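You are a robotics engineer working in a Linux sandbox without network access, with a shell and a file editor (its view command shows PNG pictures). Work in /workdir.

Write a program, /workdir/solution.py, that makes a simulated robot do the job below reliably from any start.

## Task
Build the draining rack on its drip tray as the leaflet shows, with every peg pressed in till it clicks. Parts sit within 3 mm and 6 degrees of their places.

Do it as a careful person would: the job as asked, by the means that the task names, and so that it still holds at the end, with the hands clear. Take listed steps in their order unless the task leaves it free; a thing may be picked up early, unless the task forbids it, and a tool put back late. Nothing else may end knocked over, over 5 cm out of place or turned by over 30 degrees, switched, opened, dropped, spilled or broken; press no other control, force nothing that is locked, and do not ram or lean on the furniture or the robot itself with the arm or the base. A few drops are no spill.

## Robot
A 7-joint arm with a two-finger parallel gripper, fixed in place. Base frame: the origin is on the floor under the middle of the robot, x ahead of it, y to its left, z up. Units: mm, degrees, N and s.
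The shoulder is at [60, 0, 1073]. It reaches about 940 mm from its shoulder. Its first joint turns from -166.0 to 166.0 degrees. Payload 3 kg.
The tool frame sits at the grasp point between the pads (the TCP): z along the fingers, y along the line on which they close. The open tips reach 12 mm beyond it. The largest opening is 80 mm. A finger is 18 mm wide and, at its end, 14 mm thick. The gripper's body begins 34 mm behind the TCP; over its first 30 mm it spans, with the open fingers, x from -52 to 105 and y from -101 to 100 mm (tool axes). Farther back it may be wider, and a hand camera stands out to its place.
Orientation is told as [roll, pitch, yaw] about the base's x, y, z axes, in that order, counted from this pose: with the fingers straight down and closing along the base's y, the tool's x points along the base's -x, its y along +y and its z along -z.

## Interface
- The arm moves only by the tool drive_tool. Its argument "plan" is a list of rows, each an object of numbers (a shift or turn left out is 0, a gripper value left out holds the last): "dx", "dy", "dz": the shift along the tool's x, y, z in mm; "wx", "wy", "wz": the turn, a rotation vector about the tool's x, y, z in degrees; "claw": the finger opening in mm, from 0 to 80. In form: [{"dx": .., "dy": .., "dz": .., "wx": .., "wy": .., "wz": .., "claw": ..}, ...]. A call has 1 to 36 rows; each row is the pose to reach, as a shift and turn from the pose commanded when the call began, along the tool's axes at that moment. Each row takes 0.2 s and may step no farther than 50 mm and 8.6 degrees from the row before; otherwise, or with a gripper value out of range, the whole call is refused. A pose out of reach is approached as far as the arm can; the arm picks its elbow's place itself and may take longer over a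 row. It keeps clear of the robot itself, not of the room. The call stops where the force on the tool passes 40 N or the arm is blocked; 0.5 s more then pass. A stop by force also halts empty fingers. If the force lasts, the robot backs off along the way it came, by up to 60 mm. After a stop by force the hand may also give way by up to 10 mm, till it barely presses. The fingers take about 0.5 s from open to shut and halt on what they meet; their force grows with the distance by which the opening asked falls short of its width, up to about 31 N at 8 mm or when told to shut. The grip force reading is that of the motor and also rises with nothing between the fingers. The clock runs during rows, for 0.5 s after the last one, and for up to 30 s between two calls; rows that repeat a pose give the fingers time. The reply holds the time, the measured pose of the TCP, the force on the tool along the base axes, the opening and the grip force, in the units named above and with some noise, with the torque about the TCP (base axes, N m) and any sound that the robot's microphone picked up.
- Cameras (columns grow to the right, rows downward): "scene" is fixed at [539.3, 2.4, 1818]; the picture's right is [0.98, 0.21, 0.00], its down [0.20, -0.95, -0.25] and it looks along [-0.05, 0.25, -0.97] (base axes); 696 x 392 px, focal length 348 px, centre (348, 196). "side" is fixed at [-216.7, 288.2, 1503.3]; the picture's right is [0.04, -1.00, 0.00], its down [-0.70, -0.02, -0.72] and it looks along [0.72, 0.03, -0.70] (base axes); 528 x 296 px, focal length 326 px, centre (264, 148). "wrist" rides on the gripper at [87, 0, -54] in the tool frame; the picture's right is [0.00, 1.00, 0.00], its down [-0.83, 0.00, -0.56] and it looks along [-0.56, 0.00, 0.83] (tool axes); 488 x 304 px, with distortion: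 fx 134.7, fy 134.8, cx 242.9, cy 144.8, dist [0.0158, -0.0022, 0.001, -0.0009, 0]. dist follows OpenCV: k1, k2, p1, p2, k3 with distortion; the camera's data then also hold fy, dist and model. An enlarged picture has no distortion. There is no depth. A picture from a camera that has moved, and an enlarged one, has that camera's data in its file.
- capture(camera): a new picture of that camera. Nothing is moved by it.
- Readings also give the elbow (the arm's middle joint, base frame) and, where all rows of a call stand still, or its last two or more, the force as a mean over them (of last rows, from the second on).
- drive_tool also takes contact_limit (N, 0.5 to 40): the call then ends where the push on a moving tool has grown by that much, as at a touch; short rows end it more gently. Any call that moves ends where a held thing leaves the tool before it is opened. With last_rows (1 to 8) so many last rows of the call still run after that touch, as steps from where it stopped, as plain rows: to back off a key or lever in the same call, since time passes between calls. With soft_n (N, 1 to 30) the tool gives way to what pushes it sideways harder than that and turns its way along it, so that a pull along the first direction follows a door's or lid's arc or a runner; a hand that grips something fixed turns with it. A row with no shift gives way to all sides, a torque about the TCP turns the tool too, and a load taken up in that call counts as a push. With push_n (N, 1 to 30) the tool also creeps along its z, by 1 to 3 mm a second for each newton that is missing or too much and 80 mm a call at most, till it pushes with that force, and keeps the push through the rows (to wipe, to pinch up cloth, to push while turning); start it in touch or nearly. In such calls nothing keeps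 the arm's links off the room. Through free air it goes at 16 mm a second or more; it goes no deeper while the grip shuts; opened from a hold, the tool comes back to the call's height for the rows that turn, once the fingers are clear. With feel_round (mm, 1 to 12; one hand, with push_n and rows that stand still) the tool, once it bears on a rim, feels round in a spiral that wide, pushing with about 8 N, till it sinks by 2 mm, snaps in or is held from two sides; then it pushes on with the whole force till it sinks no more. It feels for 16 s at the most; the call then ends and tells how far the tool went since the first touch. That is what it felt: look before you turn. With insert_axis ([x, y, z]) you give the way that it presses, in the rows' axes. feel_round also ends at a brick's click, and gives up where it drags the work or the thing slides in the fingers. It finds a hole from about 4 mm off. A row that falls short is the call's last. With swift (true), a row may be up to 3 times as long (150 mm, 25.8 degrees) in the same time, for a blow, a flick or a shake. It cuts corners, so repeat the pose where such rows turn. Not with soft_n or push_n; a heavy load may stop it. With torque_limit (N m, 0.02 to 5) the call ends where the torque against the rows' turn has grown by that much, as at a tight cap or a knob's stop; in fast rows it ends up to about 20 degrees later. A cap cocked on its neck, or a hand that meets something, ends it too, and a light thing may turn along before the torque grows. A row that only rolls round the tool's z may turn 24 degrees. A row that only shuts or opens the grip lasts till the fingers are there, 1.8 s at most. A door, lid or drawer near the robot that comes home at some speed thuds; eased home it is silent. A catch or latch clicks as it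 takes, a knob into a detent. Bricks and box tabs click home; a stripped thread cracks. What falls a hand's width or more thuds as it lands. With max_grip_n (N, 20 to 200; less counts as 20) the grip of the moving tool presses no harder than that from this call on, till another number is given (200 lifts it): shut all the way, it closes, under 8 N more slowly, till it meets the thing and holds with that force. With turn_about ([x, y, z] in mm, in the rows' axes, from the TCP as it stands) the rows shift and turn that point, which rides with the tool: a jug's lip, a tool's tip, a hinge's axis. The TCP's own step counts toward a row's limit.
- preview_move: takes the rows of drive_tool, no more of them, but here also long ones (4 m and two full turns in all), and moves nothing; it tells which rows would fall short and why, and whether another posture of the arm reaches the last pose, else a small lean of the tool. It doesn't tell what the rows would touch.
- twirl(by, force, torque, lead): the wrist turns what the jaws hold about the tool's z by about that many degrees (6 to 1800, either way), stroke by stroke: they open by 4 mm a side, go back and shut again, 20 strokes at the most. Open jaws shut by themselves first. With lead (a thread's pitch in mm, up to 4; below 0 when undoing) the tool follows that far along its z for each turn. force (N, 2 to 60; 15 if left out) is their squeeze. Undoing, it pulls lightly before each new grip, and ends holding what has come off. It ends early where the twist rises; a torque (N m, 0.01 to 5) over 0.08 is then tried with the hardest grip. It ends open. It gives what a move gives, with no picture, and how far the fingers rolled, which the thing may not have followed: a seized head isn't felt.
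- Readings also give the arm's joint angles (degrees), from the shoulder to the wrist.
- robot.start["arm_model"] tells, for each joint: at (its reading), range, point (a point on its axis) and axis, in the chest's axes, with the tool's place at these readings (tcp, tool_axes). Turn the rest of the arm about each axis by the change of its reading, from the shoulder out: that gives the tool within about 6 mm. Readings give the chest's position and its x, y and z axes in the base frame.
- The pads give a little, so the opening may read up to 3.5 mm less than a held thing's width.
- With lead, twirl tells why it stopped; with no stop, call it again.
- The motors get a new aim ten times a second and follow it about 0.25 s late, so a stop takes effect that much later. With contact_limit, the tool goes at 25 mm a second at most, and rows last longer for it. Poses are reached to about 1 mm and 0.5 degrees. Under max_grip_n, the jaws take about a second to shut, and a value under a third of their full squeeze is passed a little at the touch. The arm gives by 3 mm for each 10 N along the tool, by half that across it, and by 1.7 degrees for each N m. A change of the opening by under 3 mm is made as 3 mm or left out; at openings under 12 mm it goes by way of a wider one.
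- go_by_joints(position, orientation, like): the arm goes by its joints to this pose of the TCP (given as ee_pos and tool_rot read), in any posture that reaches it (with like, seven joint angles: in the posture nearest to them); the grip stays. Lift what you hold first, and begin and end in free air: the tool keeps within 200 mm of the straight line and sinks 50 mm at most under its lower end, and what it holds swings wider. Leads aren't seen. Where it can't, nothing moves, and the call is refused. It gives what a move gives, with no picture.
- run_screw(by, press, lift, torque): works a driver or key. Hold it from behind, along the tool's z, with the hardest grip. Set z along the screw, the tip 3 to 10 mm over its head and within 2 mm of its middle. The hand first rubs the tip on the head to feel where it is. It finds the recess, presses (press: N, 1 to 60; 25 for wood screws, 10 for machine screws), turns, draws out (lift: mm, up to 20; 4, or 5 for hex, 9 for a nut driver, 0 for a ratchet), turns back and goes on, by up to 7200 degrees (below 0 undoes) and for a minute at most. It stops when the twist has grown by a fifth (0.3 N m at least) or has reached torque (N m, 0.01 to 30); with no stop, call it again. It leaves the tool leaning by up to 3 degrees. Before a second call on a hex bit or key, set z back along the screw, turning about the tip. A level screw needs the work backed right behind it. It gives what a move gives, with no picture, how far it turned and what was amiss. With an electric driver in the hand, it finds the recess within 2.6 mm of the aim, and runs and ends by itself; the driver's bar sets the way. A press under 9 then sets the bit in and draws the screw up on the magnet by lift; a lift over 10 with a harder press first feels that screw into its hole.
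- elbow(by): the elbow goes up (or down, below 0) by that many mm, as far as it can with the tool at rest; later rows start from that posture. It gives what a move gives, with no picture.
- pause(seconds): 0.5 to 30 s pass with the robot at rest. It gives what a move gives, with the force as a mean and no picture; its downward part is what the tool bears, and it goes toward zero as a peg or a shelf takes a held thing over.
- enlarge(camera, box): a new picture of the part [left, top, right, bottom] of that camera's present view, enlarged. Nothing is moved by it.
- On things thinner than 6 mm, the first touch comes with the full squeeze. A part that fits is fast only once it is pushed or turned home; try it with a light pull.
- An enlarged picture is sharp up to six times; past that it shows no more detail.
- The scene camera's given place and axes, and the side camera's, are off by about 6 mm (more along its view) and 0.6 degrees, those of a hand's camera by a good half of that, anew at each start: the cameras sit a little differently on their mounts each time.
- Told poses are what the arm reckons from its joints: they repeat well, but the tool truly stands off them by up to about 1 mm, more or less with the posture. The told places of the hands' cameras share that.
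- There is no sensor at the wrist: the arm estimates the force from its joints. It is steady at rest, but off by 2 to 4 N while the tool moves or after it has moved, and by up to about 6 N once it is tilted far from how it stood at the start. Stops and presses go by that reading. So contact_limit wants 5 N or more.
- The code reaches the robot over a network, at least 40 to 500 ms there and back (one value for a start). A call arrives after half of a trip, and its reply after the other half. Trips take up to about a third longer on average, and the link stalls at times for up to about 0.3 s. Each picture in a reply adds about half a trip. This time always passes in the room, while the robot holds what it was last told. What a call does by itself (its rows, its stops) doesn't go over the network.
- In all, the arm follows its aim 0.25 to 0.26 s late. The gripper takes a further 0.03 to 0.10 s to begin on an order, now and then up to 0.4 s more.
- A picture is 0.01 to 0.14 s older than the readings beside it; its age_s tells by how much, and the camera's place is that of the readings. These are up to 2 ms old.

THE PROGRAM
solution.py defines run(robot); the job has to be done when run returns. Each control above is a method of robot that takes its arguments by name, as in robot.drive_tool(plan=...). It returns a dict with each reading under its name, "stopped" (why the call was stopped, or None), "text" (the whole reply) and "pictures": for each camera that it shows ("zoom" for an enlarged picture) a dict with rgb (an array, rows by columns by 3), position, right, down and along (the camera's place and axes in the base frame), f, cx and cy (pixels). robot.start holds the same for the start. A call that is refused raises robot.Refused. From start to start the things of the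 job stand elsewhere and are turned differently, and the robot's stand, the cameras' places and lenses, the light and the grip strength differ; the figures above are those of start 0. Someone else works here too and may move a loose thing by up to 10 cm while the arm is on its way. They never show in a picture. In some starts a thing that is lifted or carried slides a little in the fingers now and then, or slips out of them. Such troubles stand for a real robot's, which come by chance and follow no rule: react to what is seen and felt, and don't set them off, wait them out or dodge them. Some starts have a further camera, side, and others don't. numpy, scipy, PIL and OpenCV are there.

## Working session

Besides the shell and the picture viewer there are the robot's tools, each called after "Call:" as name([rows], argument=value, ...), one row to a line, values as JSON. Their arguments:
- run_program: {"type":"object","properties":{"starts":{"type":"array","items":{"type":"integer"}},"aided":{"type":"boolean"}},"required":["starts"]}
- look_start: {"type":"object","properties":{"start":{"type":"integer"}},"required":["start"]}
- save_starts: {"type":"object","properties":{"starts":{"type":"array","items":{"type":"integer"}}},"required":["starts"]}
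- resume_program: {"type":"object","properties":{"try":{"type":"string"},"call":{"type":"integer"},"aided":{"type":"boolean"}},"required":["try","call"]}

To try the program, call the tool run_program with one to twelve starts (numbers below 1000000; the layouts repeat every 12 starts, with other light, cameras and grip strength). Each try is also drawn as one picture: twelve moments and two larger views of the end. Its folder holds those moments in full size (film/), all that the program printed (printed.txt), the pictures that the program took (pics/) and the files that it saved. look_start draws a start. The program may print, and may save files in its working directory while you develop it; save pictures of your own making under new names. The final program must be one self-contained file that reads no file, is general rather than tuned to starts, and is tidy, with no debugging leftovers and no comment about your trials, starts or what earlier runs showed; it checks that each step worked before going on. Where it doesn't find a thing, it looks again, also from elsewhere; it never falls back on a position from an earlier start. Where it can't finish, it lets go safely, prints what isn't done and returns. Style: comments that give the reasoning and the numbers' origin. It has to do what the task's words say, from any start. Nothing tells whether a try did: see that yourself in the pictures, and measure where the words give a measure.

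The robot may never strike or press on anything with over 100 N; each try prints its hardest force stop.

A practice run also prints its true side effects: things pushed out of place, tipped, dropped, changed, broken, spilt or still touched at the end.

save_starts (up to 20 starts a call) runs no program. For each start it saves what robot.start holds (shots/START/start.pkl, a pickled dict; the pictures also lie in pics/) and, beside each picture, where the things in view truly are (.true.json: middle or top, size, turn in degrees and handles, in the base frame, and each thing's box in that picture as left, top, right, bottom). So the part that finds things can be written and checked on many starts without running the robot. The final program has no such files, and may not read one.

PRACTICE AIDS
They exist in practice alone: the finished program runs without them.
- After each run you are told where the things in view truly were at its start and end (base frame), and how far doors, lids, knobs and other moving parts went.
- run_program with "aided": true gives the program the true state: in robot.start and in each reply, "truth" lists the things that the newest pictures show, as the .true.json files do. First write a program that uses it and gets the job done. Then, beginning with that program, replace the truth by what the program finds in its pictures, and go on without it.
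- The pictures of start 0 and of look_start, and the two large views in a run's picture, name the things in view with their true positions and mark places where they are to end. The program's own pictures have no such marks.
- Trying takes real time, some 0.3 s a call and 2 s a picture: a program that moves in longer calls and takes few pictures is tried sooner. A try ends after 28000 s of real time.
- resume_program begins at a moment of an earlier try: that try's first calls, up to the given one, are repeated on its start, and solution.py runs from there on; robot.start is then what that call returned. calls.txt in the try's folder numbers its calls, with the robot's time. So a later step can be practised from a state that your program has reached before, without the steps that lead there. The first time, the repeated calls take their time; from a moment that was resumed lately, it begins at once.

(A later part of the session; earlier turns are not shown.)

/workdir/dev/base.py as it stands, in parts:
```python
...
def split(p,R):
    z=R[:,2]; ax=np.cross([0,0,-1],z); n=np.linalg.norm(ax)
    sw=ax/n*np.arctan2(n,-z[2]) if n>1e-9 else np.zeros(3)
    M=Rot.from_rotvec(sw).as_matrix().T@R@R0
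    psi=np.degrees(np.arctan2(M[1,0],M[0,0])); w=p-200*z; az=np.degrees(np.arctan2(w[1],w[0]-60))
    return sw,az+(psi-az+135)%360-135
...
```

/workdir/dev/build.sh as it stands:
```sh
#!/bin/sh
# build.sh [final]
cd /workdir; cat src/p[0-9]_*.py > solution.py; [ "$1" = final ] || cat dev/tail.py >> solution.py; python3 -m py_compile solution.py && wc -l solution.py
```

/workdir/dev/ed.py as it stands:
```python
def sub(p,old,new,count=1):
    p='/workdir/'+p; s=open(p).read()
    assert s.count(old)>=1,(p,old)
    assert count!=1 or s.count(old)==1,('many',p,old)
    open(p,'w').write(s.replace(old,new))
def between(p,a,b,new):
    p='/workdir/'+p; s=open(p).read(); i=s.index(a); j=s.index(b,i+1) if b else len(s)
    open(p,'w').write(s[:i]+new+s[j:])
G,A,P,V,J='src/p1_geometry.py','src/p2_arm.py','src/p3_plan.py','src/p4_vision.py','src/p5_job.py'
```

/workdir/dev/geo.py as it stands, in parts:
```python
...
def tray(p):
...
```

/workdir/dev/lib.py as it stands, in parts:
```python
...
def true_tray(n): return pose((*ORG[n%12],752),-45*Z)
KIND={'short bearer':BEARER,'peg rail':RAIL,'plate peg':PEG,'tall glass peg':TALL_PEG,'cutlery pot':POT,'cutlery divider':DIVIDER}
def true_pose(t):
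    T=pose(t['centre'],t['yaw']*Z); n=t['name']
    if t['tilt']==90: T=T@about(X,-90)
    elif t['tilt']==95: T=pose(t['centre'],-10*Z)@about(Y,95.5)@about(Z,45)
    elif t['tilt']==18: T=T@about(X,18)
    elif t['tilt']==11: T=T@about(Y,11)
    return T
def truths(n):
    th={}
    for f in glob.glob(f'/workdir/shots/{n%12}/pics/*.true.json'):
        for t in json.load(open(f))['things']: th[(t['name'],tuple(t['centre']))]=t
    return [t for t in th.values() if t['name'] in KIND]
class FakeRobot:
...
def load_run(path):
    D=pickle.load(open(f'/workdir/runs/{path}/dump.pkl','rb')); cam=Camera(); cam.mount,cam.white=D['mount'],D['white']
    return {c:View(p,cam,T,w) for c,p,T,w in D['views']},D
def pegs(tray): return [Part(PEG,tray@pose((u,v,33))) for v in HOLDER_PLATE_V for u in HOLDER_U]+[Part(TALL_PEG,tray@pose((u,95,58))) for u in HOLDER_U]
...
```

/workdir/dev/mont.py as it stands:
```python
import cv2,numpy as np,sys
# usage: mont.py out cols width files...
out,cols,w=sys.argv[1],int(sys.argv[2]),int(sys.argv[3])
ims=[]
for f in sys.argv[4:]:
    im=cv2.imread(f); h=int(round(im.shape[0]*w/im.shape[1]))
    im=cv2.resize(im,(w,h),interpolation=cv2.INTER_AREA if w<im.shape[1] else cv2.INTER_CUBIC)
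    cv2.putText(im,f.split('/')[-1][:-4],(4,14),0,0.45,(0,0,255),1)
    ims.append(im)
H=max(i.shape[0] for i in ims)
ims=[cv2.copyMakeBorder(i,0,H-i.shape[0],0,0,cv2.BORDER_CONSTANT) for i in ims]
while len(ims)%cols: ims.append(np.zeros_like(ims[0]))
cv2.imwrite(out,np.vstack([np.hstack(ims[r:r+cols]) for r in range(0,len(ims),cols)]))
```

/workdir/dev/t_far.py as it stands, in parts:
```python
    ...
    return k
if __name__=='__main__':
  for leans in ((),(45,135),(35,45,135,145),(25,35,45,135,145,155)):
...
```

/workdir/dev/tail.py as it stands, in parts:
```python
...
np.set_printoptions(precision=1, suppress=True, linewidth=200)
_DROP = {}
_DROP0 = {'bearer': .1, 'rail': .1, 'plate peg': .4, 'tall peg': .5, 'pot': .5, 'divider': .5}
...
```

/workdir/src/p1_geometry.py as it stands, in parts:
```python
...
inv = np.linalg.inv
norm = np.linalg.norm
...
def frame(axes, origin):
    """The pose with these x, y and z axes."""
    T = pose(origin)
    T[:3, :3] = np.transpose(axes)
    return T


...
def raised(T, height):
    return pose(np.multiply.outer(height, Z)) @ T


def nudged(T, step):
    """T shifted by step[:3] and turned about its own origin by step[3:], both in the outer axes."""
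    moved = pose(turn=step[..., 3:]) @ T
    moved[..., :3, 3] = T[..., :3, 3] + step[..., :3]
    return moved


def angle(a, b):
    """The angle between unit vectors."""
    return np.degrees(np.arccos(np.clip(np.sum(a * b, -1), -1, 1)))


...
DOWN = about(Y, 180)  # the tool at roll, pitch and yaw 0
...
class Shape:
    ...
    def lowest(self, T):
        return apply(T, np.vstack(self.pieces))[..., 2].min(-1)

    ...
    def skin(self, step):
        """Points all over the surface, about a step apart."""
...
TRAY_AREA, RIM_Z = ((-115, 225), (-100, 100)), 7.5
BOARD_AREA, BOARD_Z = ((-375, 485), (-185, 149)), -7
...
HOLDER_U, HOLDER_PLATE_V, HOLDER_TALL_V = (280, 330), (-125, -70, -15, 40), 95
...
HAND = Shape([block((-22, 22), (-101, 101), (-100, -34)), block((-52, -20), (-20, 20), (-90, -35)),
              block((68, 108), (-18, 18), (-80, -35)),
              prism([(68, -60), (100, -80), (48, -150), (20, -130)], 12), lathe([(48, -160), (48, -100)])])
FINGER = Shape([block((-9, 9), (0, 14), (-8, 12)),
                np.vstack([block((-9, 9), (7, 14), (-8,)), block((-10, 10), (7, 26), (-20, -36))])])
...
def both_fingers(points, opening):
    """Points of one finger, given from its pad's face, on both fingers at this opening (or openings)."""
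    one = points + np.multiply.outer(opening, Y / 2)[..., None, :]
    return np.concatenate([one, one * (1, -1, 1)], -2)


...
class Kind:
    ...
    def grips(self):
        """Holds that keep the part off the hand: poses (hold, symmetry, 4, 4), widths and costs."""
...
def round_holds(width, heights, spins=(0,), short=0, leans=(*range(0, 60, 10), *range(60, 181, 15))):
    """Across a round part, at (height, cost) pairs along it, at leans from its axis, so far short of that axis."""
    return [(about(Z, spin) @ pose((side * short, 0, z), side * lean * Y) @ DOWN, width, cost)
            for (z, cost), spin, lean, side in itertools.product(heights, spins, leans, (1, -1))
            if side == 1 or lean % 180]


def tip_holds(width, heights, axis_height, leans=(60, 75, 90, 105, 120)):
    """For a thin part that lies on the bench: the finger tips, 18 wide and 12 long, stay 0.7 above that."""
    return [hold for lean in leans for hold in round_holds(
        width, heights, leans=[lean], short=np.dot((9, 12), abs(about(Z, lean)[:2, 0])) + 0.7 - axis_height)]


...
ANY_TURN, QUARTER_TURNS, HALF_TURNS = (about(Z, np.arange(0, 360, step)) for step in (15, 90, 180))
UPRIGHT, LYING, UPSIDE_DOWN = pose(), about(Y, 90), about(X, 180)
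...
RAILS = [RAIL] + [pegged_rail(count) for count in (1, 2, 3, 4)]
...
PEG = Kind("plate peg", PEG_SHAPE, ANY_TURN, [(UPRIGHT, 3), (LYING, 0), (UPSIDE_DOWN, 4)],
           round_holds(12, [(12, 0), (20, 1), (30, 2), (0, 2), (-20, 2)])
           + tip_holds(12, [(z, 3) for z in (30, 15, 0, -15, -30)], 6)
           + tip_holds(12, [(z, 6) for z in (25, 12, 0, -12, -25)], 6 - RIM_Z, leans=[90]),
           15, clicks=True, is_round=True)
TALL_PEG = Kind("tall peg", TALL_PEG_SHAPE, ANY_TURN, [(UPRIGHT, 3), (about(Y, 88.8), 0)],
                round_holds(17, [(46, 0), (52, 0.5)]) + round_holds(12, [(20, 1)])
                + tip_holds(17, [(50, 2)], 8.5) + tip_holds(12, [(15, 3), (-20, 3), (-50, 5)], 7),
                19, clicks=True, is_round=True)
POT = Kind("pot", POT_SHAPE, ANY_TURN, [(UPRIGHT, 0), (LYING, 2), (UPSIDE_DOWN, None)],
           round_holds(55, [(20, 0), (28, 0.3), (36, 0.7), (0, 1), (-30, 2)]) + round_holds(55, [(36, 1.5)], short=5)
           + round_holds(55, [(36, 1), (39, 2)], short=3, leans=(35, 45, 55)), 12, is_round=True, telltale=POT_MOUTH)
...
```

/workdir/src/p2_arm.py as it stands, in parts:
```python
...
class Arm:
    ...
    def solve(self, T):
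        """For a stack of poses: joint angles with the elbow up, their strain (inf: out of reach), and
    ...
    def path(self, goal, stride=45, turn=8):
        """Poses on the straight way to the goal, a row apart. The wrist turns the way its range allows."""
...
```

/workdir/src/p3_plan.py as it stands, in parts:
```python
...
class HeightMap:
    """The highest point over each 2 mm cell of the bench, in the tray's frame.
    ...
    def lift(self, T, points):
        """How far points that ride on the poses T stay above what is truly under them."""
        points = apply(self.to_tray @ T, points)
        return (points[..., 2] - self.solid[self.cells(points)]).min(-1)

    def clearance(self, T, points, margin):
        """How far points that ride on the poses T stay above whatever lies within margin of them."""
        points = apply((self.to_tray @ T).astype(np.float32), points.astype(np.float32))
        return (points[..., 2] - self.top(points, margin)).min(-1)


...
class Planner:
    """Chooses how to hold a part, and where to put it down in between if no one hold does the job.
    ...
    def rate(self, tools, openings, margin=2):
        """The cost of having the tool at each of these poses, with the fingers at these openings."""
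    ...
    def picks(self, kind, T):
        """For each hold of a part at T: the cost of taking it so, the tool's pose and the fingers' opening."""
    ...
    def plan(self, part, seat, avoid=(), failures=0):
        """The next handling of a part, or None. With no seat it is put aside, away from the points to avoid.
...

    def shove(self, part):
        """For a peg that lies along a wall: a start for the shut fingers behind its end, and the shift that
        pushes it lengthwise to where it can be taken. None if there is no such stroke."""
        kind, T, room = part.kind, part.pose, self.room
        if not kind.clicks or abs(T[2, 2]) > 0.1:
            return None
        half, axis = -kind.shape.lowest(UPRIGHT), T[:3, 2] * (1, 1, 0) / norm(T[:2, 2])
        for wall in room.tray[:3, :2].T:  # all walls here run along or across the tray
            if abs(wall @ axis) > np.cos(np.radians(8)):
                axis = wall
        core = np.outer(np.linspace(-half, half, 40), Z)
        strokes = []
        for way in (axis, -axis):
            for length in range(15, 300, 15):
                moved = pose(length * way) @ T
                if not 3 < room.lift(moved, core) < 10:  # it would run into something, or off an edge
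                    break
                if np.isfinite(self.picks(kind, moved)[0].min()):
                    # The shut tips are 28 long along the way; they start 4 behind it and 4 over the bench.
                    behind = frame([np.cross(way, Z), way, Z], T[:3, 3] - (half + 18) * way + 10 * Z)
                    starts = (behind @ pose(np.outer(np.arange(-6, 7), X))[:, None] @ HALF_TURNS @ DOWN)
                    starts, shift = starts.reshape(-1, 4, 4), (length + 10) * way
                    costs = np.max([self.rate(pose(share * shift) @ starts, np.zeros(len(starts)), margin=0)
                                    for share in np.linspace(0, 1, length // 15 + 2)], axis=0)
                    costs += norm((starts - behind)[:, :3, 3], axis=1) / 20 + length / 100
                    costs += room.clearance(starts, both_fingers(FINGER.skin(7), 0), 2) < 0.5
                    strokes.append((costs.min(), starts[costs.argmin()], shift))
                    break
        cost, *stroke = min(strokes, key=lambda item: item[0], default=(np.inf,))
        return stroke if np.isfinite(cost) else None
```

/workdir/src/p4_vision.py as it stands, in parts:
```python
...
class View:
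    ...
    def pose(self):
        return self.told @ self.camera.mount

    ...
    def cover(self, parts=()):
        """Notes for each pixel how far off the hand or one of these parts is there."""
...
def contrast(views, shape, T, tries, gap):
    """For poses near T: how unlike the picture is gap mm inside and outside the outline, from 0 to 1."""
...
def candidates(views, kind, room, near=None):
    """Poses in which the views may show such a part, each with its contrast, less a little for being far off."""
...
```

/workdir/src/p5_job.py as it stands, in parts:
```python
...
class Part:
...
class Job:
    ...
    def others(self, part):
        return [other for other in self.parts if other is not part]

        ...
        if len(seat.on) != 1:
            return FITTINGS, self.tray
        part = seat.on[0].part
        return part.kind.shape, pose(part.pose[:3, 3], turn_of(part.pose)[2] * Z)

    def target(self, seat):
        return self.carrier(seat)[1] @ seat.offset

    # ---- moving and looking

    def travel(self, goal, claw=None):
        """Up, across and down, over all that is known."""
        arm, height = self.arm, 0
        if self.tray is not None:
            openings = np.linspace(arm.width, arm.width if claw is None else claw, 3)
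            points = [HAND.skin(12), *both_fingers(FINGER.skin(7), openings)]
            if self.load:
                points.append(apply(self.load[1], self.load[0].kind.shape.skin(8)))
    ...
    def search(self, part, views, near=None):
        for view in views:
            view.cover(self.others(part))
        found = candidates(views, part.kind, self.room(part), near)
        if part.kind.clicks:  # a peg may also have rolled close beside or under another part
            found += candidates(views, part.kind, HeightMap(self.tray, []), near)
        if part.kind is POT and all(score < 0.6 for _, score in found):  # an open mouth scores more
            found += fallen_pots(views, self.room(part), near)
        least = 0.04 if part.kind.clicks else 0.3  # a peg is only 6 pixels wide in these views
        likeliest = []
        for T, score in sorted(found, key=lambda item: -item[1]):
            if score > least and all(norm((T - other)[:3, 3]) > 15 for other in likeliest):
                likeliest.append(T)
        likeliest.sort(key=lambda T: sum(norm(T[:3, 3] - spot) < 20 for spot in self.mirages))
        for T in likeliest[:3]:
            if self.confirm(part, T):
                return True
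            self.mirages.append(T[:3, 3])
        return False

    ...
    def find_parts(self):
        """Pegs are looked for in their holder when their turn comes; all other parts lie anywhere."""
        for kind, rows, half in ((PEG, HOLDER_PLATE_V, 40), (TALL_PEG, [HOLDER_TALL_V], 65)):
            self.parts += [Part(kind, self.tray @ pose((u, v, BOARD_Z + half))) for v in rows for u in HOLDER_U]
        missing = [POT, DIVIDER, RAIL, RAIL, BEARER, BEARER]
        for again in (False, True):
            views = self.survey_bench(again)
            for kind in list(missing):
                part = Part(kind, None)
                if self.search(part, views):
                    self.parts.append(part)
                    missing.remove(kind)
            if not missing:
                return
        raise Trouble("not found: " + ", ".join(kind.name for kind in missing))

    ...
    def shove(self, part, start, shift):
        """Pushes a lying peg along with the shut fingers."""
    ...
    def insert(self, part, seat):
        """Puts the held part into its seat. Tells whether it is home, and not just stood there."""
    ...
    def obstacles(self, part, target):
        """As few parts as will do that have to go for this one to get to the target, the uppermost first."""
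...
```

```bash
cd /workdir; python3 dev/mont.py dev/a.png 2 620 runs/052_start15604/v048_tallpeg.jpg runs/052_start15602/v046_platepeg.jpg runs/052_start15607/v047_platepeg.jpg runs/052_start15603/v071_tallpeg.jpg; for r in runs/052_start*; do echo == $r; grep -E "DROP|TROUBLE|SHOVE|OBST|PLAN none" $r/log.txt | cut -c1-125 | grep -v "it was not found" | awk '!/DROP/' | head -9; done
```

```text
== runs/052_start15600
534   627 TROUBLE ('it slipped out of the fingers',) [149.7 -54.4 158.9] up[-0.01, -0.01, -1.0] [8.1, 17.3, 11.6, 121.8, -5.8
604   704 TROUBLE ('it slipped out of the fingers',) [260.2  15.2 147.9] up[-0.17, -0.0, -0.99] [20.8, 31.8, -7.5, 103.0, 3.9
618   722 PLAN none
618   722 PLAN none
618   722 SHOVE [238.7 -42.9  10.5] up[-0.0, 0.0, -1.0] [-0. 40.  0.]
618   722 PLAN none
618   722 SHOVE [238.7 -42.9  10.5] up[-0.0, 0.0, -1.0] [-0. 40.  0.]
618   722 PLAN none
618   722 SHOVE [238.7 -42.9  10.5] up[-0.0, 0.0, -1.0] [-0. 40.  0.]
== runs/052_start15601
243   402 TROUBLE ('it slipped out of the fingers',) [ 63.7  25.  119.7] up[-0.16, 0.0, -0.99] [36.3, 29.3, 7.4, 111.9, 0.2, 
456   713 TROUBLE ('it slipped out of the fingers',) [219.2   6.   89.5] up[-0.33, 0.0, -0.95] [8.3, 34.0, 20.6, 116.8, -8.6,
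623   964 TROUBLE ('it slipped out of the fingers',) [149.9 -55.9 158.9] up[-0.0, 0.0, -1.0] [38.3, 17.1, -3.2, 121.5, 1.5, 4
714  1116 TROUBLE ('it slipped out of the fingers',) [198.1 -54.7 154.7] up[-0.0, 0.0, -1.0] [27.3, 19.2, 3.3, 119.1, -1.4, 4
== runs/052_start15602
244   363 TROUBLE ('it slipped out of the fingers',) [215.5 -42.2 100.8] up[-0.16, -0.01, -0.99] [26.8, 33.1, -0.6, 108.6, 2.
382   536 TROUBLE ('it slipped out of the fingers',) [190.7 -25.8 100. ] up[-0.16, -0.0, -0.99] [27.4, 34.4, 1.2, 106.1, 2.4,
409   571 PLAN none
479   665 PLAN none
479   665 PLAN none
479   665 TROUBLE ('there is no way to take a plate peg',) [305.1 -84.3 162.8] up[-0.0, 0.0, -1.0] [14.6, 29.5, 3.5, 101.0, -
== runs/052_start15603
243   372 TROUBLE ('it slipped out of the fingers',) [246.1 -55.1  91.4] up[-0.15, -0.01, -0.99] [29.6, 34.7, -5.9, 106.9, -4
521   743 TROUBLE ('it slipped out of the fingers',) [211.2  16.  216.1] up[-0.17, -0.0, -0.99] [26.1, 30.6, 2.6, 93.4, -3.9,
538   765 PLAN none
538   765 PLAN none
538   765 OBSTACLES [('divider', '[172.9  44.   58. ] up'), ('pot', '[172.9  44.6  45. ] up')]
686   991 TROUBLE ('it slipped out of the fingers',) [275.7  48.6 145.3] up[-0.17, 0.0, -0.98] [32.5, 46.3, -11.2, 78.7, 11.1
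700  1010 PLAN none
760  1089 PLAN none
760  1089 PLAN none
== runs/052_start15604
503   812 TROUBLE ('it slipped out of the fingers',) [241.   50.5 179.6] up[-0.18, -0.0, -0.98] [15.4, 39.9, 3.6, 83.7, -3.8,
776  1407 TROUBLE ('a tall peg could not be brought to its place',) [244.   90.9 181.2] up[-0.0, -0.01, -1.0] [23.2, 58.6, -8
== runs/052_start15605
397   479 TROUBLE ('it slipped out of the fingers',) [131.  -21.7 119.4] up[-0.17, -0.0, -0.99] [0.9, 14.5, 27.7, 137.5, 4.3,
487   594 TROUBLE ('it met no catch, so it is upside down',) [ 63.8 -39.9  74.7] up[-0.0, -0.0, -1.0] [28.6, 16.9, 8.3, 139.8
697   862 TROUBLE ('it slipped out of the fingers',) [226.5  33.1 202.6] up[0.0, 0.0, -1.0] [27.8, 16.4, -4.9, 114.9, 1.8, 48
714   881 PLAN none
714   881 PLAN none
714   881 OBSTACLES [('divider', '[173.   44.4  58. ] up'), ('pot', '[173.2  45.2  45. ] up')]
871  1072 TROUBLE ('the arm did not get there',) [150.1 -52.3 145.1] up[-0.02, -0.0, -1.0] [14.1, 7.3, 13.2, 139.3, -3.3, 32.
880  1082 TROUBLE ('the arm did not get there',) [375.4 -79.3 118.4] up[-0.01, 0.0, -1.0] [0.2, 22.0, 4.6, 121.4, -2.4, 36.4,
== runs/052_start15606
153   236 TROUBLE ('it is no longer where it was',) [-343.6  -43.6   45.1] up[-0.0, 0.0, -1.0] [76.7, 40.8, -5.1, 102.1, 5.5,
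299   417 TROUBLE ('it slipped out of the fingers',) [194.2 -32.3 100.5] up[-0.14, -0.0, -0.99] [27.8, 30.1, -5.2, 113.7, 9.6
598   787 TROUBLE ('it slipped out of the fingers',) [150.1 -55.5 159.9] up[-0.18, 0.0, -0.98] [13.1, 18.1, 12.5, 123.8, -6.3
711   939 TROUBLE ('it slipped out of the fingers',) [275.5  33.2 144.8] up[-0.17, 0.0, -0.99] [23.2, 38.7, -5.0, 91.4, 2.5, 
== runs/052_start15607
155   212 TROUBLE ('it slipped out of the fingers',) [-115.1  -41.7   57. ] up[-0.0, 0.0, -1.0] [49.2, 25.9, 7.6, 127.7, -7.5
224   283 TROUBLE ('it slipped out of the fingers',) [129.6 -52.2 104.3] up[-0.17, -0.0, -0.99] [38.8, 16.9, -6.8, 136.7, 3.5
327   392 TROUBLE ('it slipped out of the fingers',) [280.1 -70.4  90.7] up[-0.17, 0.0, -0.98] [28.4, 23.5, -11.0, 128.9, 12.
444   514 TROUBLE ('it slipped out of the fingers',) [166.  -27.5 101.9] up[-0.16, 0.0, -0.99] [16.0, 21.5, 11.5, 129.4, -4.0
472   546 PLAN none
472   546 PLAN none
472   546 TROUBLE ('there is no way to take a plate peg',) [ 254.7 -212.5   53.9] up[-0.0, -0.01, -1.0] [36.2, 16.8, -22.3, 1
== runs/052_start15608
180   236 TROUBLE ('it slipped out of the fingers',) [172.9 -73.  100.6] up[-0.17, -0.01, -0.99] [38.3, 30.6, -13.2, 114.5, 1
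223   287 TROUBLE ('it slipped out of the fingers',) [-24.7 -99.1  53.2] up[0.19, 0.06, -0.98] [32.8, 29.6, 9.7, 122.9, -35.4
524   716 TROUBLE ('a plate peg could not be brought to its place',) [-573.  -188.3  179. ] up[-0.0, -0.01, -1.0] [84.4, 38.3
== runs/052_start15610
212   325 TROUBLE ('it slipped out of the fingers',) [106.2 -19.  120.6] up[-0.0, 0.0, -1.0] [26.9, 17.2, -3.9, 128.7, 2.3, 3
506   697 TROUBLE ('it slipped out of the fingers',) [ 356.7 -124.9  140.9] up[-0.01, -0.0, -1.0] [-9.5, 23.1, 5.9, 115.6, -3
557   765 TROUBLE ('it slipped out of the fingers',) [279.9  94.4 161.7] up[-0.0, -0.0, -1.0] [4.6, 41.2, 11.6, 82.2, -9.2, 5
608   826 TROUBLE ('it slipped out of the fingers',) [197.7 -55.  152.6] up[-0.0, -0.0, -1.0] [2.6, 15.0, 10.1, 126.4, -4.5, 
627   850 PLAN none
627   850 SHOVE [253.3  -4.2  10.5] up[-0.0, 0.0, -1.0] [ -0. -40.   0.]
```

View /workdir/dev/a.png

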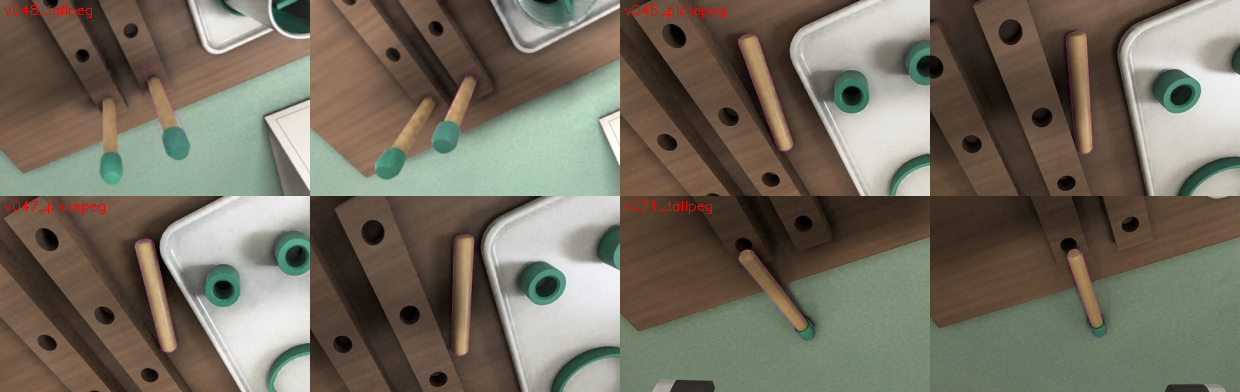

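```bash
cd /workdir; nproc; cp -r src bak/src_050
cat > dev/t_mc.py <<'E'
# offline: random resting pegs -> can the planner get them? usage: t_mc.py N [seed0]
import os; os.environ['OMP_NUM_THREADS']=os.environ['OPENBLAS_NUM_THREADS']='1'
from lib import *
import sys, multiprocessing as mp
cv2.setNumThreads(1)
def mk(n,k):
    "state just before seat 4+k (k<8: plate pegs; 8,9: tall pegs)"
    j=Job(FakeRobot(n)); j.tray=tr=true_tray(n); j.arm.bench=tr; j.parts=pegs(tr)
    for s in j.seats[:4]:
        s.part=Part(s.kind,j.target(s),True); j.parts.append(s.part)
    for s in j.seats[4:4+min(k,8)]:
        s.part=j.parts.pop(0); s.part.seated=True; r=s.on[0].part; r.kind=RAILS[RAILS.index(r.kind)+1]
    if k<8:
        for t in truths(n):
            if t['name'] in('cutlery pot','cutlery divider'): j.parts.append(Part(KIND[t['name']],true_pose(t)))
        return j,j.parts[0],j.seats[4+k]
    if k==9: j.parts.pop(0)
    for s in j.seats[12:6+k]:
        s.part=Part(s.kind,j.target(s),True); j.parts.append(s.part)
    return j,j.parts[0],j.seats[6+k]
def rest(j,peg,seat,rng):
    room=j.room(peg); skin=peg.kind.shape.skin(3); a,b=peg.pose[:3,3],j.target(seat)[:3,3]; half=-peg.kind.shape.lowest(UPRIGHT)
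    lying=[r for r,_ in peg.kind.rests if abs(r[2,2])<.1][0]
    for _ in range(500):
        p=a+(b-a)*rng.uniform(0,1)+rng.normal(0,half,3); T=pose(p,rng.uniform(0,360)*Z)@lying; T=raised(T,-room.lift(T,skin))
        flat=lambda T:max(room.lift(T,s) for s in (skin[skin[:,2]<-half*.6],skin[skin[:,2]>half*.6]))<1.5
        if flat(T) and T[2,3]<j.tray[2,3]+12: break
    for _ in range(int(rng.exponential(25))):  # rolls on till it meets something, then swings along it
        side=np.cross(Z,T[:3,2]); moves=[pose(side)@T]+[nudged(T,np.r_[side*.5,0,0,s*np.degrees(.5/half)]) for s in (1,-1)]
        ok=[M for M in moves if room.lift(M,skin)>-.6 and flat(M)]
        if not ok: break
        T=ok[0]
    return T
def verdict(j,peg,seat):
    pl=Planner(j.arm,j.room(peg))
    if pl.plan(peg,j.target(seat)): return 'plan'
    if pl.shove(peg): return 'shove'
    try: return 'obst '+','.join(x.kind.name for x in j.obstacles(peg,j.target(seat)))
    except Trouble: return 'NONE'
def one(i):
    rng=np.random.default_rng(i); n,k=int(rng.integers(12)),int(rng.choice([*range(8),8,8,9,9])); j,peg,seat=mk(n,k)
    peg.pose=T=rest(j,peg,seat,rng); L=inv(j.tray)@T; t=time.time(); v=verdict(j,peg,seat)
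    return i,n,k,L[:3,3].round().astype(int).tolist(),int(np.degrees(np.arctan2(L[1,2],L[0,2]))),int(norm(T[:3,3]-j.arm.shoulder)),v,round(time.time()-t)
if __name__=='__main__':
    ids=range(int(sys.argv[1])) if ',' not in sys.argv[1] else [int(x) for x in sys.argv[1].split(',') if x]
    with mp.Pool() as p: R=p.map(one,ids,1)
    pickle.dump(R,open('mc.pkl','wb'))
    for name,sel in (('plate',lambda k:k<8),('tall',lambda k:k>=8)): print(name,dict(Counter(r[6].split()[0] for r in R if sel(r[2]))))
    for r in sorted(R,key=lambda r:(r[2]>=8,r[3])):
        if r[6]=='NONE' or ',' in sys.argv[1]: print(*r)
E
cd dev; time timeout 560 python3 t_mc.py 240
```

```text
2
real	9m20.009s
user	0m0.383s
sys	0m0.078s
```

```bash
cd /workdir/dev; pkill -f t_mc.py; cat > /tmp/p.py <<'E'
import sys; sys.path.insert(0,'/workdir/dev')
from t_mc import *
for i in range(6): t=time.time(); print(one(i),'%.1f'%(time.time()-t),flush=True)
E
timeout 200 python3 /tmp/p.py
```

```text
(0, 10, 7, [233, 37, -1], 92, 726, 'shove', 1) 1.0
(1, 5, 6, [118, -10, 6], 91, 612, 'obst rail,rail,bearer', 10) 10.0
(2, 10, 3, [308, -85, -1], -87, 678, 'obst plate peg,plate peg,plate peg,plate peg', 9) 9.3
(3, 9, 1, [181, -87, 6], -174, 681, 'plan', 1) 1.5
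(4, 8, 9, [388, 78, 1], 130, 925, 'NONE', 3) 2.7
(5, 8, 8, [246, 132, 1], 5, 914, 'NONE', 2) 2.4
```

```bash
cd /workdir/dev; python3 - <<'E'
s=open('t_mc.py').read()
a=s.index("    try: return 'obst '"); b=s.index("def one(i)")
s=s[:a]+"""    pl=Planner(j.arm,HeightMap(j.tray,[p for p in j.others(peg) if p.seated and p.kind.clicks]))
    return 'obst' if pl.plan(peg,j.target(seat)) or pl.shove(peg) else 'NONE'
"""+s[b:]
open('t_mc.py','w').write(s)
E
time timeout 570 python3 t_mc.py 260
```

```text
plate {'shove': 9, 'obst': 72, 'plan': 59, 'NONE': 18}
tall {'NONE': 37, 'obst': 15, 'plan': 45, 'shove': 5}
75 7 2 [18, 116, -1] -166 760 NONE 0
29 11 0 [56, 107, -1] -179 724 NONE 1
135 5 6 [166, -35, 6] 176 603 NONE 0
107 1 7 [169, -74, 6] -3 643 NONE 0
12 7 3 [170, 6, 6] -4 680 NONE 0
187 6 3 [177, 173, -16] -13 893 NONE 1
88 6 2 [178, -36, 6] 177 703 NONE 0
160 0 6 [216, 107, -1] 178 815 NONE 1
232 7 6 [223, 107, -1] 178 784 NONE 1
186 0 6 [238, -26, -1] 101 718 NONE 1
19 7 5 [238, -18, -1] 79 683 NONE 1
246 8 3 [239, -32, -1] 101 772 NONE 1
239 9 0 [248, -74, -1] -107 724 NONE 0
180 2 6 [248, 73, -1] -106 849 NONE 0
190 3 6 [249, -45, -1] -106 747 NONE 0
109 6 6 [251, 21, -1] -77 779 NONE 1
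162 6 0 [252, -115, -1] -100 671 NONE 0
212 0 6 [252, 100, -1] -114 824 NONE 0
77 0 8 [59, 259, -14] 27 911 NONE 1
219 1 8 [140, 235, -14] -21 925 NONE 1
14 1 8 [168, 224, -14] -132 917 NONE 1
100 9 9 [178, 140, 1] -176 871 NONE 2
125 5 9 [187, -114, 1] 9 551 NONE 1
255 2 8 [188, 113, 1] 170 868 NONE 0
216 11 9 [192, 115, 1] 166 771 NONE 0
181 8 8 [194, 138, 1] -7 905 NONE 2
198 4 8 [199, 218, -14] -42 952 NONE 0
9 5 9 [206, 203, -14] -32 825 NONE 0
40 6 8 [216, 235, -14] 64 959 NONE 1
114 1 8 [220, 221, -14] -9 923 NONE 2
247 3 8 [242, 221, -14] -120 984 NONE 1
23 0 8 [245, 126, 1] -165 841 NONE 1
5 8 8 [246, 132, 1] 5 914 NONE 2
50 9 8 [258, 273, -14] -107 1020 NONE 0
166 11 8 [295, 246, -14] -95 927 NONE 1
229 6 9 [296, 244, -14] 57 992 NONE 2
133 6 9 [302, -203, -14] 9 641 NONE 2
56 4 8 [302, 200, -14] 132 974 NONE 1
178 6 8 [304, 284, -14] 34 1029 NONE 2
101 3 9 [307, 220, -14] 77 1001 NONE 1
153 8 9 [308, 174, -14] -169 978 NONE 2
47 1 8 [310, 228, -14] 25 950 NONE 3
110 7 9 [312, 211, -14] -126 906 NONE 2
76 6 8 [315, 200, -14] -134 960 NONE 2
217 8 9 [356, -3, 1] 85 845 NONE 2
174 4 9 [359, 31, 1] 83 860 NONE 2
144 3 8 [382, 335, -14] -10 1128 NONE 3
4 8 9 [388, 78, 1] 130 925 NONE 3
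176 2 9 [400, 148, 1] -5 966 NONE 2
194 11 9 [407, 114, 1] -47 874 NONE 3
106 6 9 [409, 56, 1] -23 879 NONE 2
64 6 9 [419, 163, -14] -174 974 NONE 2
93 11 9 [438, 131, 1] -29 904 NONE 2
104 8 9 [443, 113, 0] -2 980 NONE 2
236 6 8 [464, 96, 1] -77 939 NONE 2
real	3m4.453s
user	5m57.653s
sys	0m6.514s
```

```bash
cd /workdir/dev; cp mc.pkl mc0.pkl; python3 - <<'E'
from ed import *
between(P,'''    def shove(self, part):''','''        cost, *stroke = min(''','''    def shove(self, part):
        """For a peg that lies along a wall: a start for the shut fingers behind its end, and the shift that
        pushes it lengthwise to where it can be taken. None if there is no such stroke."""
        kind, T, room = part.kind, part.pose, self.room
        if not kind.clicks or abs(T[2, 2]) > 0.1:
            return None
        half, axis = -kind.shape.lowest(UPRIGHT), T[:3, 2] * (1, 1, 0) / norm(T[:2, 2])
        # All walls here run along or across the tray; they guide a peg that lies a little askew.
        askew = angle(room.tray[:3, :2].T, axis)
        lines = [wall for wall, turn in zip(room.tray[:3, :2].T, askew) if abs(turn - 90) > 60]
        lines += [axis] * int(abs(askew - 90).max() < 82)
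        core = np.outer(np.linspace(-half, half, 40), Z)
        strokes = []
        for way in (sign * line for line in lines for sign in (1, -1)):
            for length in range(15, 300, 15):
                moved = pose(length * way) @ T
                if not 3 < room.lift(moved, core) < 10:  # it would run into something, or off an edge
                    break
                if np.isfinite(self.picks(kind, moved)[0].min()):
                    # The shut tips are 28 long along the way; they start 4 behind it and 4 over the bench.
                    end = T[:3, 3] - half * axis * np.sign(axis @ way)
                    behind = frame([np.cross(way, Z), way, Z], end - 18 * way + 10 * Z)
                    starts = (behind @ pose(np.outer(np.arange(-8, 9), X))[:, None] @ HALF_TURNS @ DOWN)
                    starts, shift = starts.reshape(-1, 4, 4), (length + 10) * way
                    costs = np.max([self.rate(pose(share * shift) @ starts, np.zeros(len(starts)), margin=0)
                                    for share in np.linspace(0, 1, length // 15 + 2)], axis=0)
                    costs += norm((starts - behind)[:, :3, 3], axis=1) / 20 + length / 100
                    costs += room.clearance(starts, both_fingers(FINGER.skin(7), 0), 2) < 0.5
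                    strokes.append((costs.min(), starts[costs.argmin()], shift))
                    break
''')
sub(G,'''           + tip_holds(12, [(z, 3) for z in (30, 15, 0, -15, -30)], 6)
''','''           + tip_holds(12, [(z, 3) for z in (30, 15, 0, -15, -30)], 6, (45, 60, 75, 105, 120, 135))
           + tip_holds(12, [(z, 3 + abs(z) / 100) for z in range(-35, 36, 5)], 6, [90])
''')
sub(G,"6 - RIM_Z, leans=[90])","6 - RIM_Z, [90])")
sub(G,'''round_holds(12, [(20, 1)])
                + tip_holds(17, [(50, 2)], 8.5) + tip_holds(12, [(15, 3), (-20, 3), (-50, 5)], 7),''','''round_holds(12, [(20, 1), (-20, 4), (-50, 5)])
                + tip_holds(17, [(50, 2)], 8.5, range(45, 136, 15))
                + tip_holds(12, [(15, 3), (-20, 3), (-50, 5)], 7, range(45, 136, 15))
                + tip_holds(12, [(z, 4) for z in range(-57, 30, 6)], 7, [90]),''')
sub(G,"axis_height, leans=(60, 75, 90, 105, 120)):","axis_height, leans):")
E
grep -n "def between" -A8 ed.py; sed -n '/def shove/,$p' ../src/p3_plan.py | tail -8
ids=$(python3 -c "
import pickle;print(','.join(str(r[0]) for r in pickle.load(open('mc0.pkl','rb')) if r[6]=='NONE' and r[5]<945))"); echo $ids > ids.txt; time timeout 570 python3 t_mc.py $ids
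```

```text
6:def between(p,a,b,new):
7-    p='/workdir/'+p; s=open(p).read(); i=s.index(a); j=s.index(b,i+1) if b else len(s)
8-    open(p,'w').write(s[:i]+new+s[j:])
9-G,A,P,V,J='src/p1_geometry.py','src/p2_arm.py','src/p3_plan.py','src/p4_vision.py','src/p5_job.py'
                    costs = np.max([self.rate(pose(share * shift) @ starts, np.zeros(len(starts)), margin=0)
                                    for share in np.linspace(0, 1, length // 15 + 2)], axis=0)
                    costs += norm((starts - behind)[:, :3, 3], axis=1) / 20 + length / 100
                    costs += room.clearance(starts, both_fingers(FINGER.skin(7), 0), 2) < 0.5
                    strokes.append((costs.min(), starts[costs.argmin()], shift))
                    break
        cost, *stroke = min(strokes, key=lambda item: item[0], default=(np.inf,))
        return stroke if np.isfinite(cost) else None
plate {'NONE': 8, 'obst': 9, 'plan': 1}
tall {'NONE': 20, 'shove': 1, 'plan': 1}
75 7 2 [18, 116, -1] -166 760 NONE 2
29 11 0 [56, 107, -1] -179 724 NONE 1
135 5 6 [166, -35, 6] 176 603 plan 2
107 1 7 [169, -74, 6] -3 643 NONE 0
12 7 3 [170, 6, 6] -4 680 NONE 0
187 6 3 [177, 173, -16] -13 893 NONE 3
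88 6 2 [178, -36, 6] 177 703 NONE 0
160 0 6 [216, 107, -1] 178 815 NONE 1
232 7 6 [223, 107, -1] 178 784 NONE 1
186 0 6 [238, -26, -1] 101 718 obst 2
19 7 5 [238, -18, -1] 79 683 obst 2
246 8 3 [239, -32, -1] 101 772 obst 2
239 9 0 [248, -74, -1] -107 724 obst 1
180 2 6 [248, 73, -1] -106 849 obst 2
190 3 6 [249, -45, -1] -106 747 obst 2
109 6 6 [251, 21, -1] -77 779 obst 2
162 6 0 [252, -115, -1] -100 671 obst 2
212 0 6 [252, 100, -1] -114 824 obst 1
77 0 8 [59, 259, -14] 27 911 NONE 3
219 1 8 [140, 235, -14] -21 925 NONE 4
14 1 8 [168, 224, -14] -132 917 NONE 1
100 9 9 [178, 140, 1] -176 871 NONE 3
125 5 9 [187, -114, 1] 9 551 NONE 1
255 2 8 [188, 113, 1] 170 868 NONE 1
216 11 9 [192, 115, 1] 166 771 NONE 1
181 8 8 [194, 138, 1] -7 905 NONE 3
9 5 9 [206, 203, -14] -32 825 NONE 1
114 1 8 [220, 221, -14] -9 923 NONE 6
23 0 8 [245, 126, 1] -165 841 NONE 2
5 8 8 [246, 132, 1] 5 914 NONE 4
166 11 8 [295, 246, -14] -95 927 NONE 1
133 6 9 [302, -203, -14] 9 641 shove 1
110 7 9 [312, 211, -14] -126 906 NONE 3
217 8 9 [356, -3, 1] 85 845 NONE 2
174 4 9 [359, 31, 1] 83 860 NONE 2
4 8 9 [388, 78, 1] 130 925 NONE 4
194 11 9 [407, 114, 1] -47 874 NONE 4
106 6 9 [409, 56, 1] -23 879 NONE 5
93 11 9 [438, 131, 1] -29 904 NONE 6
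236 6 8 [464, 96, 1] -77 939 plan 1
real	0m46.256s
user	1m29.040s
sys	0m0.384s
```

```bash
cd /workdir/dev; python3 - <<'E'
from ed import *
sub(J,'''        if part.kind.clicks:  # a peg may also have rolled close beside or under another part
            found += candidates(views, part.kind, HeightMap(self.tray, []), near)
''','''        if part.kind.clicks:  # a peg may also have rolled close beside another part, or dropped back into its holder
            found += candidates(views, part.kind, HeightMap(self.tray, []), near)
            found += [(T, contrast(views, part.kind.shape, T, T[None], 1.5)[0]) for T in self.in_holder(part.kind)
                      if all(norm((T - other.pose)[:3, 3]) > 15 for other in self.others(part))]
''')
sub(J,'''        for kind, rows, half in ((PEG, HOLDER_PLATE_V, 40), (TALL_PEG, [HOLDER_TALL_V], 65)):
            self.parts += [Part(kind, self.tray @ pose((u, v, BOARD_Z + half))) for v in rows for u in HOLDER_U]
''','''        self.parts = [Part(kind, T) for kind in (PEG, TALL_PEG) for T in self.in_holder(kind)]
''')
sub(J,'''    # ---- moving and looking
''','''    def in_holder(self, kind):
        """The poses in which pegs of this kind stand in their holder, whose holes go down to the board."""
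        rows = HOLDER_PLATE_V if kind is PEG else [HOLDER_TALL_V]
        return [self.tray @ pose((u, v, BOARD_Z - kind.shape.lowest(UPRIGHT))) for v in rows for u in HOLDER_U]

    # ---- moving and looking
''')
E
cat > /tmp/t.py <<'E'
import sys; sys.path.insert(0,'/workdir/dev')
from lib import *
V,D=load_run('052_start15604'); j=Job(FakeRobot(4)); j.tray=D['tray']
for r in [r for r in D['rec'] if r['what']=='candidates' and r['kind']=='tall peg'][:6:2]:
    views=[V[c] for c in r['calls']]
    others=[Part(TALL_PEG,j.in_holder(TALL_PEG)[1]),Part(POT,j.tray@pose((173,45,45)))]
    for v in views: v.cover(others)
    print(r['calls'],[round(contrast(views,k.shape,T,T[None],1.5)[0],2) for k in (TALL_PEG,PEG) for T in j.in_holder(k)])
# the three dead ends
import t_mc
for n,k,p,up,yaw in ((2,7,(252.9,-69.2,-1),0,None),(7,5,(245.4,-60.9,-1),0,None),(3,9,None,0,None)):
    run={2:'052_start15602',7:'052_start15607',3:'052_start15603'}[n]; D=pickle.load(open(f'/workdir/runs/{run}/dump.pkl','rb'))
    j,peg,seat=t_mc.mk(n,k); j.tray=D['tray']
    T=[T for name,T in D['parts'] if name==peg.kind.name and abs(T[2,2])<.5][0]; peg.pose=T
    t=time.time(); print(run,t_mc.verdict(j,peg,seat),'%.1f'%(time.time()-t))
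E
python3 /tmp/t.py
```

```text
[513, 515] [np.float64(0.44), np.float64(0.24), np.float64(0.16), np.float64(0.12), np.float64(0.18), np.float64(0.1), np.float64(0.12), np.float64(0.11), np.float64(0.11), np.float64(0.07)]
[529, 531] [np.float64(0.53), np.float64(0.48), np.float64(0.11), np.float64(0.04), np.float64(0.07), np.float64(0.07), np.float64(0.11), np.float64(0.05), np.float64(0.12), np.float64(0.07)]
[545, 547, 549, 551, 554, 557] [np.float64(0.53), np.float64(0.41), np.float64(0.12), np.float64(0.11), np.float64(0.09), np.float64(0.09), np.float64(0.08), np.float64(0.08), np.float64(0.09), np.float64(0.08)]
052_start15602 obst 1.8
052_start15607 obst 1.5
052_start15603 NONE 0.3
```

```bash
cd /workdir/dev; cat > /tmp/t.py <<'E'
import sys; sys.path.insert(0,'/workdir/dev')
from lib import *
import t_mc
D=pickle.load(open(f'/workdir/runs/052_start15603/dump.pkl','rb'))
j,peg,seat=t_mc.mk(3,9); j.tray=D['tray']
peg.pose=T=[T for name,T in D['parts'] if name==peg.kind.name and abs(T[2,2])<.5][0]
room=HeightMap(j.tray,[]); level=np.cross(Z,T[:3,2]); level/=norm(level); T=frame([np.cross(level,T[:3,2]),level,T[:3,2]],T[:3,3])
print(inv(j.tray)@T)
for z in (-58,-50,-35,-20):
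  for lean in (30,45,60,75):
    best=None
    for tool,_,_ in round_holds(12,[(z,0)],spins=(0,180),leans=[lean,180-lean],short=6):
        W=T@tool; a=angle(W[:3,2],-Z)
        if a>78 or W[:3,2]@(W[:3,3]-j.arm.shoulder)<0 or W[1,2]<0: continue
        q,s,_=j.arm.solve(W[None]); 
        print(z,'lean %.0f'%a,'cam',int(W[2,0]>0),'d %.0f'%norm(W[:3,3]-j.arm.shoulder),'strain',s,'q4 %.0f'%q[0,3],'fing %.1f hand %.1f'%(room.clearance(W,both_fingers(FINGER.skin(7),22),2),room.clearance(W,HAND.skin(12),6))) if W[2,0]>0 else 0
E
python3 /tmp/t.py
```

```text
[[ -0.01  -1.     0.04 330.14]
 [ -0.28   0.04   0.96 159.1 ]
 [ -0.96   0.    -0.28   2.6 ]
 [  0.     0.     0.     1.  ]]
-58 lean 43 cam 1 d 893 strain [1.82] q4 64 fing 1.0 hand 5.5
-58 lean 28 cam 1 d 893 strain [inf] q4 60 fing 1.0 hand 21.9
-58 lean 13 cam 1 d 893 strain [inf] q4 27 fing 2.1 hand 37.8
-50 lean 43 cam 1 d 900 strain [inf] q4 61 fing -1.3 hand 3.2
-50 lean 28 cam 1 d 900 strain [inf] q4 56 fing -1.3 hand 19.6
-50 lean 13 cam 1 d 900 strain [inf] q4 34 fing -0.2 hand 35.5
-35 lean 43 cam 1 d 914 strain [inf] q4 54 fing 8.9 hand -1.0
-35 lean 28 cam 1 d 914 strain [inf] q4 45 fing 6.2 hand 15.3
-35 lean 13 cam 1 d 914 strain [inf] q4 15 fing 8.5 hand 31.3
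-20 lean 43 cam 1 d 929 strain [inf] q4 45 fing 6.1 hand -5.3
-20 lean 28 cam 1 d 929 strain [inf] q4 23 fing 6.2 hand 11.0
-20 lean 13 cam 1 d 929 strain [inf] q4 13 fing 7.3 hand 27.0
```

```bash
cd /workdir/dev; python3 - <<'E'
from ed import *
sub(G,"(-20, 4), (-50, 5)])","(-20, 4), (-56, 5)])")
sub(G,"(-20, 3), (-50, 5)], 7","(-20, 3), (-56, 5)], 7")
E
sed -n '/^# Deep holds/,/^POT = /p' ../src/p1_geometry.py; cat > /tmp/t.py <<'E'
import sys; sys.path.insert(0,'/workdir/dev')
from lib import *
import t_mc
D=pickle.load(open(f'/workdir/runs/052_start15603/dump.pkl','rb'))
j,peg,seat=t_mc.mk(3,9); j.tray=D['tray']
peg.pose=[T for name,T in D['parts'] if name==peg.kind.name and abs(T[2,2])<.5][0]
print(t_mc.verdict(j,peg,seat),len(PEG.grips[1]),len(TALL_PEG.grips[1]))
# ordinary picks from the holder are unchanged?
for n in (0,2,8):
  for k in (0,7,8,9):
    j,peg,seat=t_mc.mk(n,k); t=time.time(); p=Planner(j.arm,j.room(peg)).plan(peg,j.target(seat)); print(n,k,inv(p.in_hand)[:3,3].round(),'%.0f'%angle(p.pick[:3,2],-Z),p.final,'%.1fs'%(time.time()-t),end=' | ')
  print()
E
python3 /tmp/t.py; cd ..; dev/build.sh; sed -i "s/^_DROP = {}$/_DROP = {'plate peg': .5, 'tall peg': 1., 'rows': 14, 'seed': 1}/" solution.py
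```

```text
# Deep holds cost least: they keep a part that slides a little. A peg that lies along the tray's low rim
# can just be pinched with one finger resting on that rim.
PEG = Kind("plate peg", PEG_SHAPE, ANY_TURN, [(UPRIGHT, 3), (LYING, 0), (UPSIDE_DOWN, 4)],
           round_holds(12, [(12, 0), (20, 1), (30, 2), (0, 2), (-20, 2)])
           + tip_holds(12, [(z, 3) for z in (30, 15, 0, -15, -30)], 6, (45, 60, 75, 105, 120, 135))
           + tip_holds(12, [(z, 3 + abs(z) / 100) for z in range(-35, 36, 5)], 6, [90])
           + tip_holds(12, [(z, 6) for z in (25, 12, 0, -12, -25)], 6 - RIM_Z, [90]),
           15, clicks=True, is_round=True)
TALL_PEG = Kind("tall peg", TALL_PEG_SHAPE, ANY_TURN, [(UPRIGHT, 3), (about(Y, 88.8), 0)],
                round_holds(17, [(46, 0), (52, 0.5)]) + round_holds(12, [(20, 1), (-20, 4), (-56, 5)])
                + tip_holds(17, [(50, 2)], 8.5, range(45, 136, 15))
                + tip_holds(12, [(15, 3), (-20, 3), (-56, 5)], 7, range(45, 136, 15))
                + tip_holds(12, [(z, 4) for z in range(-57, 30, 6)], 7, [90]),
                19, clicks=True, is_round=True)
POT = Kind("pot", POT_SHAPE, ANY_TURN, [(UPRIGHT, 0), (LYING, 2), (UPSIDE_DOWN, None)],
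NONE 189 141
0 0 [-0. -0. 20.] 10 True 0.4s | 0 7 [-0. -0. 12.] 0 True 0.4s | 0 8 [ 0.  0. 46.] 0 True 0.4s | 0 9 [ 0.  0. 46.] 10 True 0.5s | 
2 0 [-0. -0. 12.] 0 True 0.5s | 2 7 [-0.  0. 12.] 20 True 0.4s | 2 8 [-0. -0. 46.] 10 True 0.4s | 2 9 [ 0. -0. 46.] 20 True 0.5s | 
8 0 [-0. -0. 12.] 0 True 0.5s | 8 7 [-0. -0. 30.] 20 True 1.9s | 8 8 [-0. -0. 46.] 20 True 0.4s | 8 9 [ 0. -0. 46.] 20 True 0.5s | 
2311 solution.py
```

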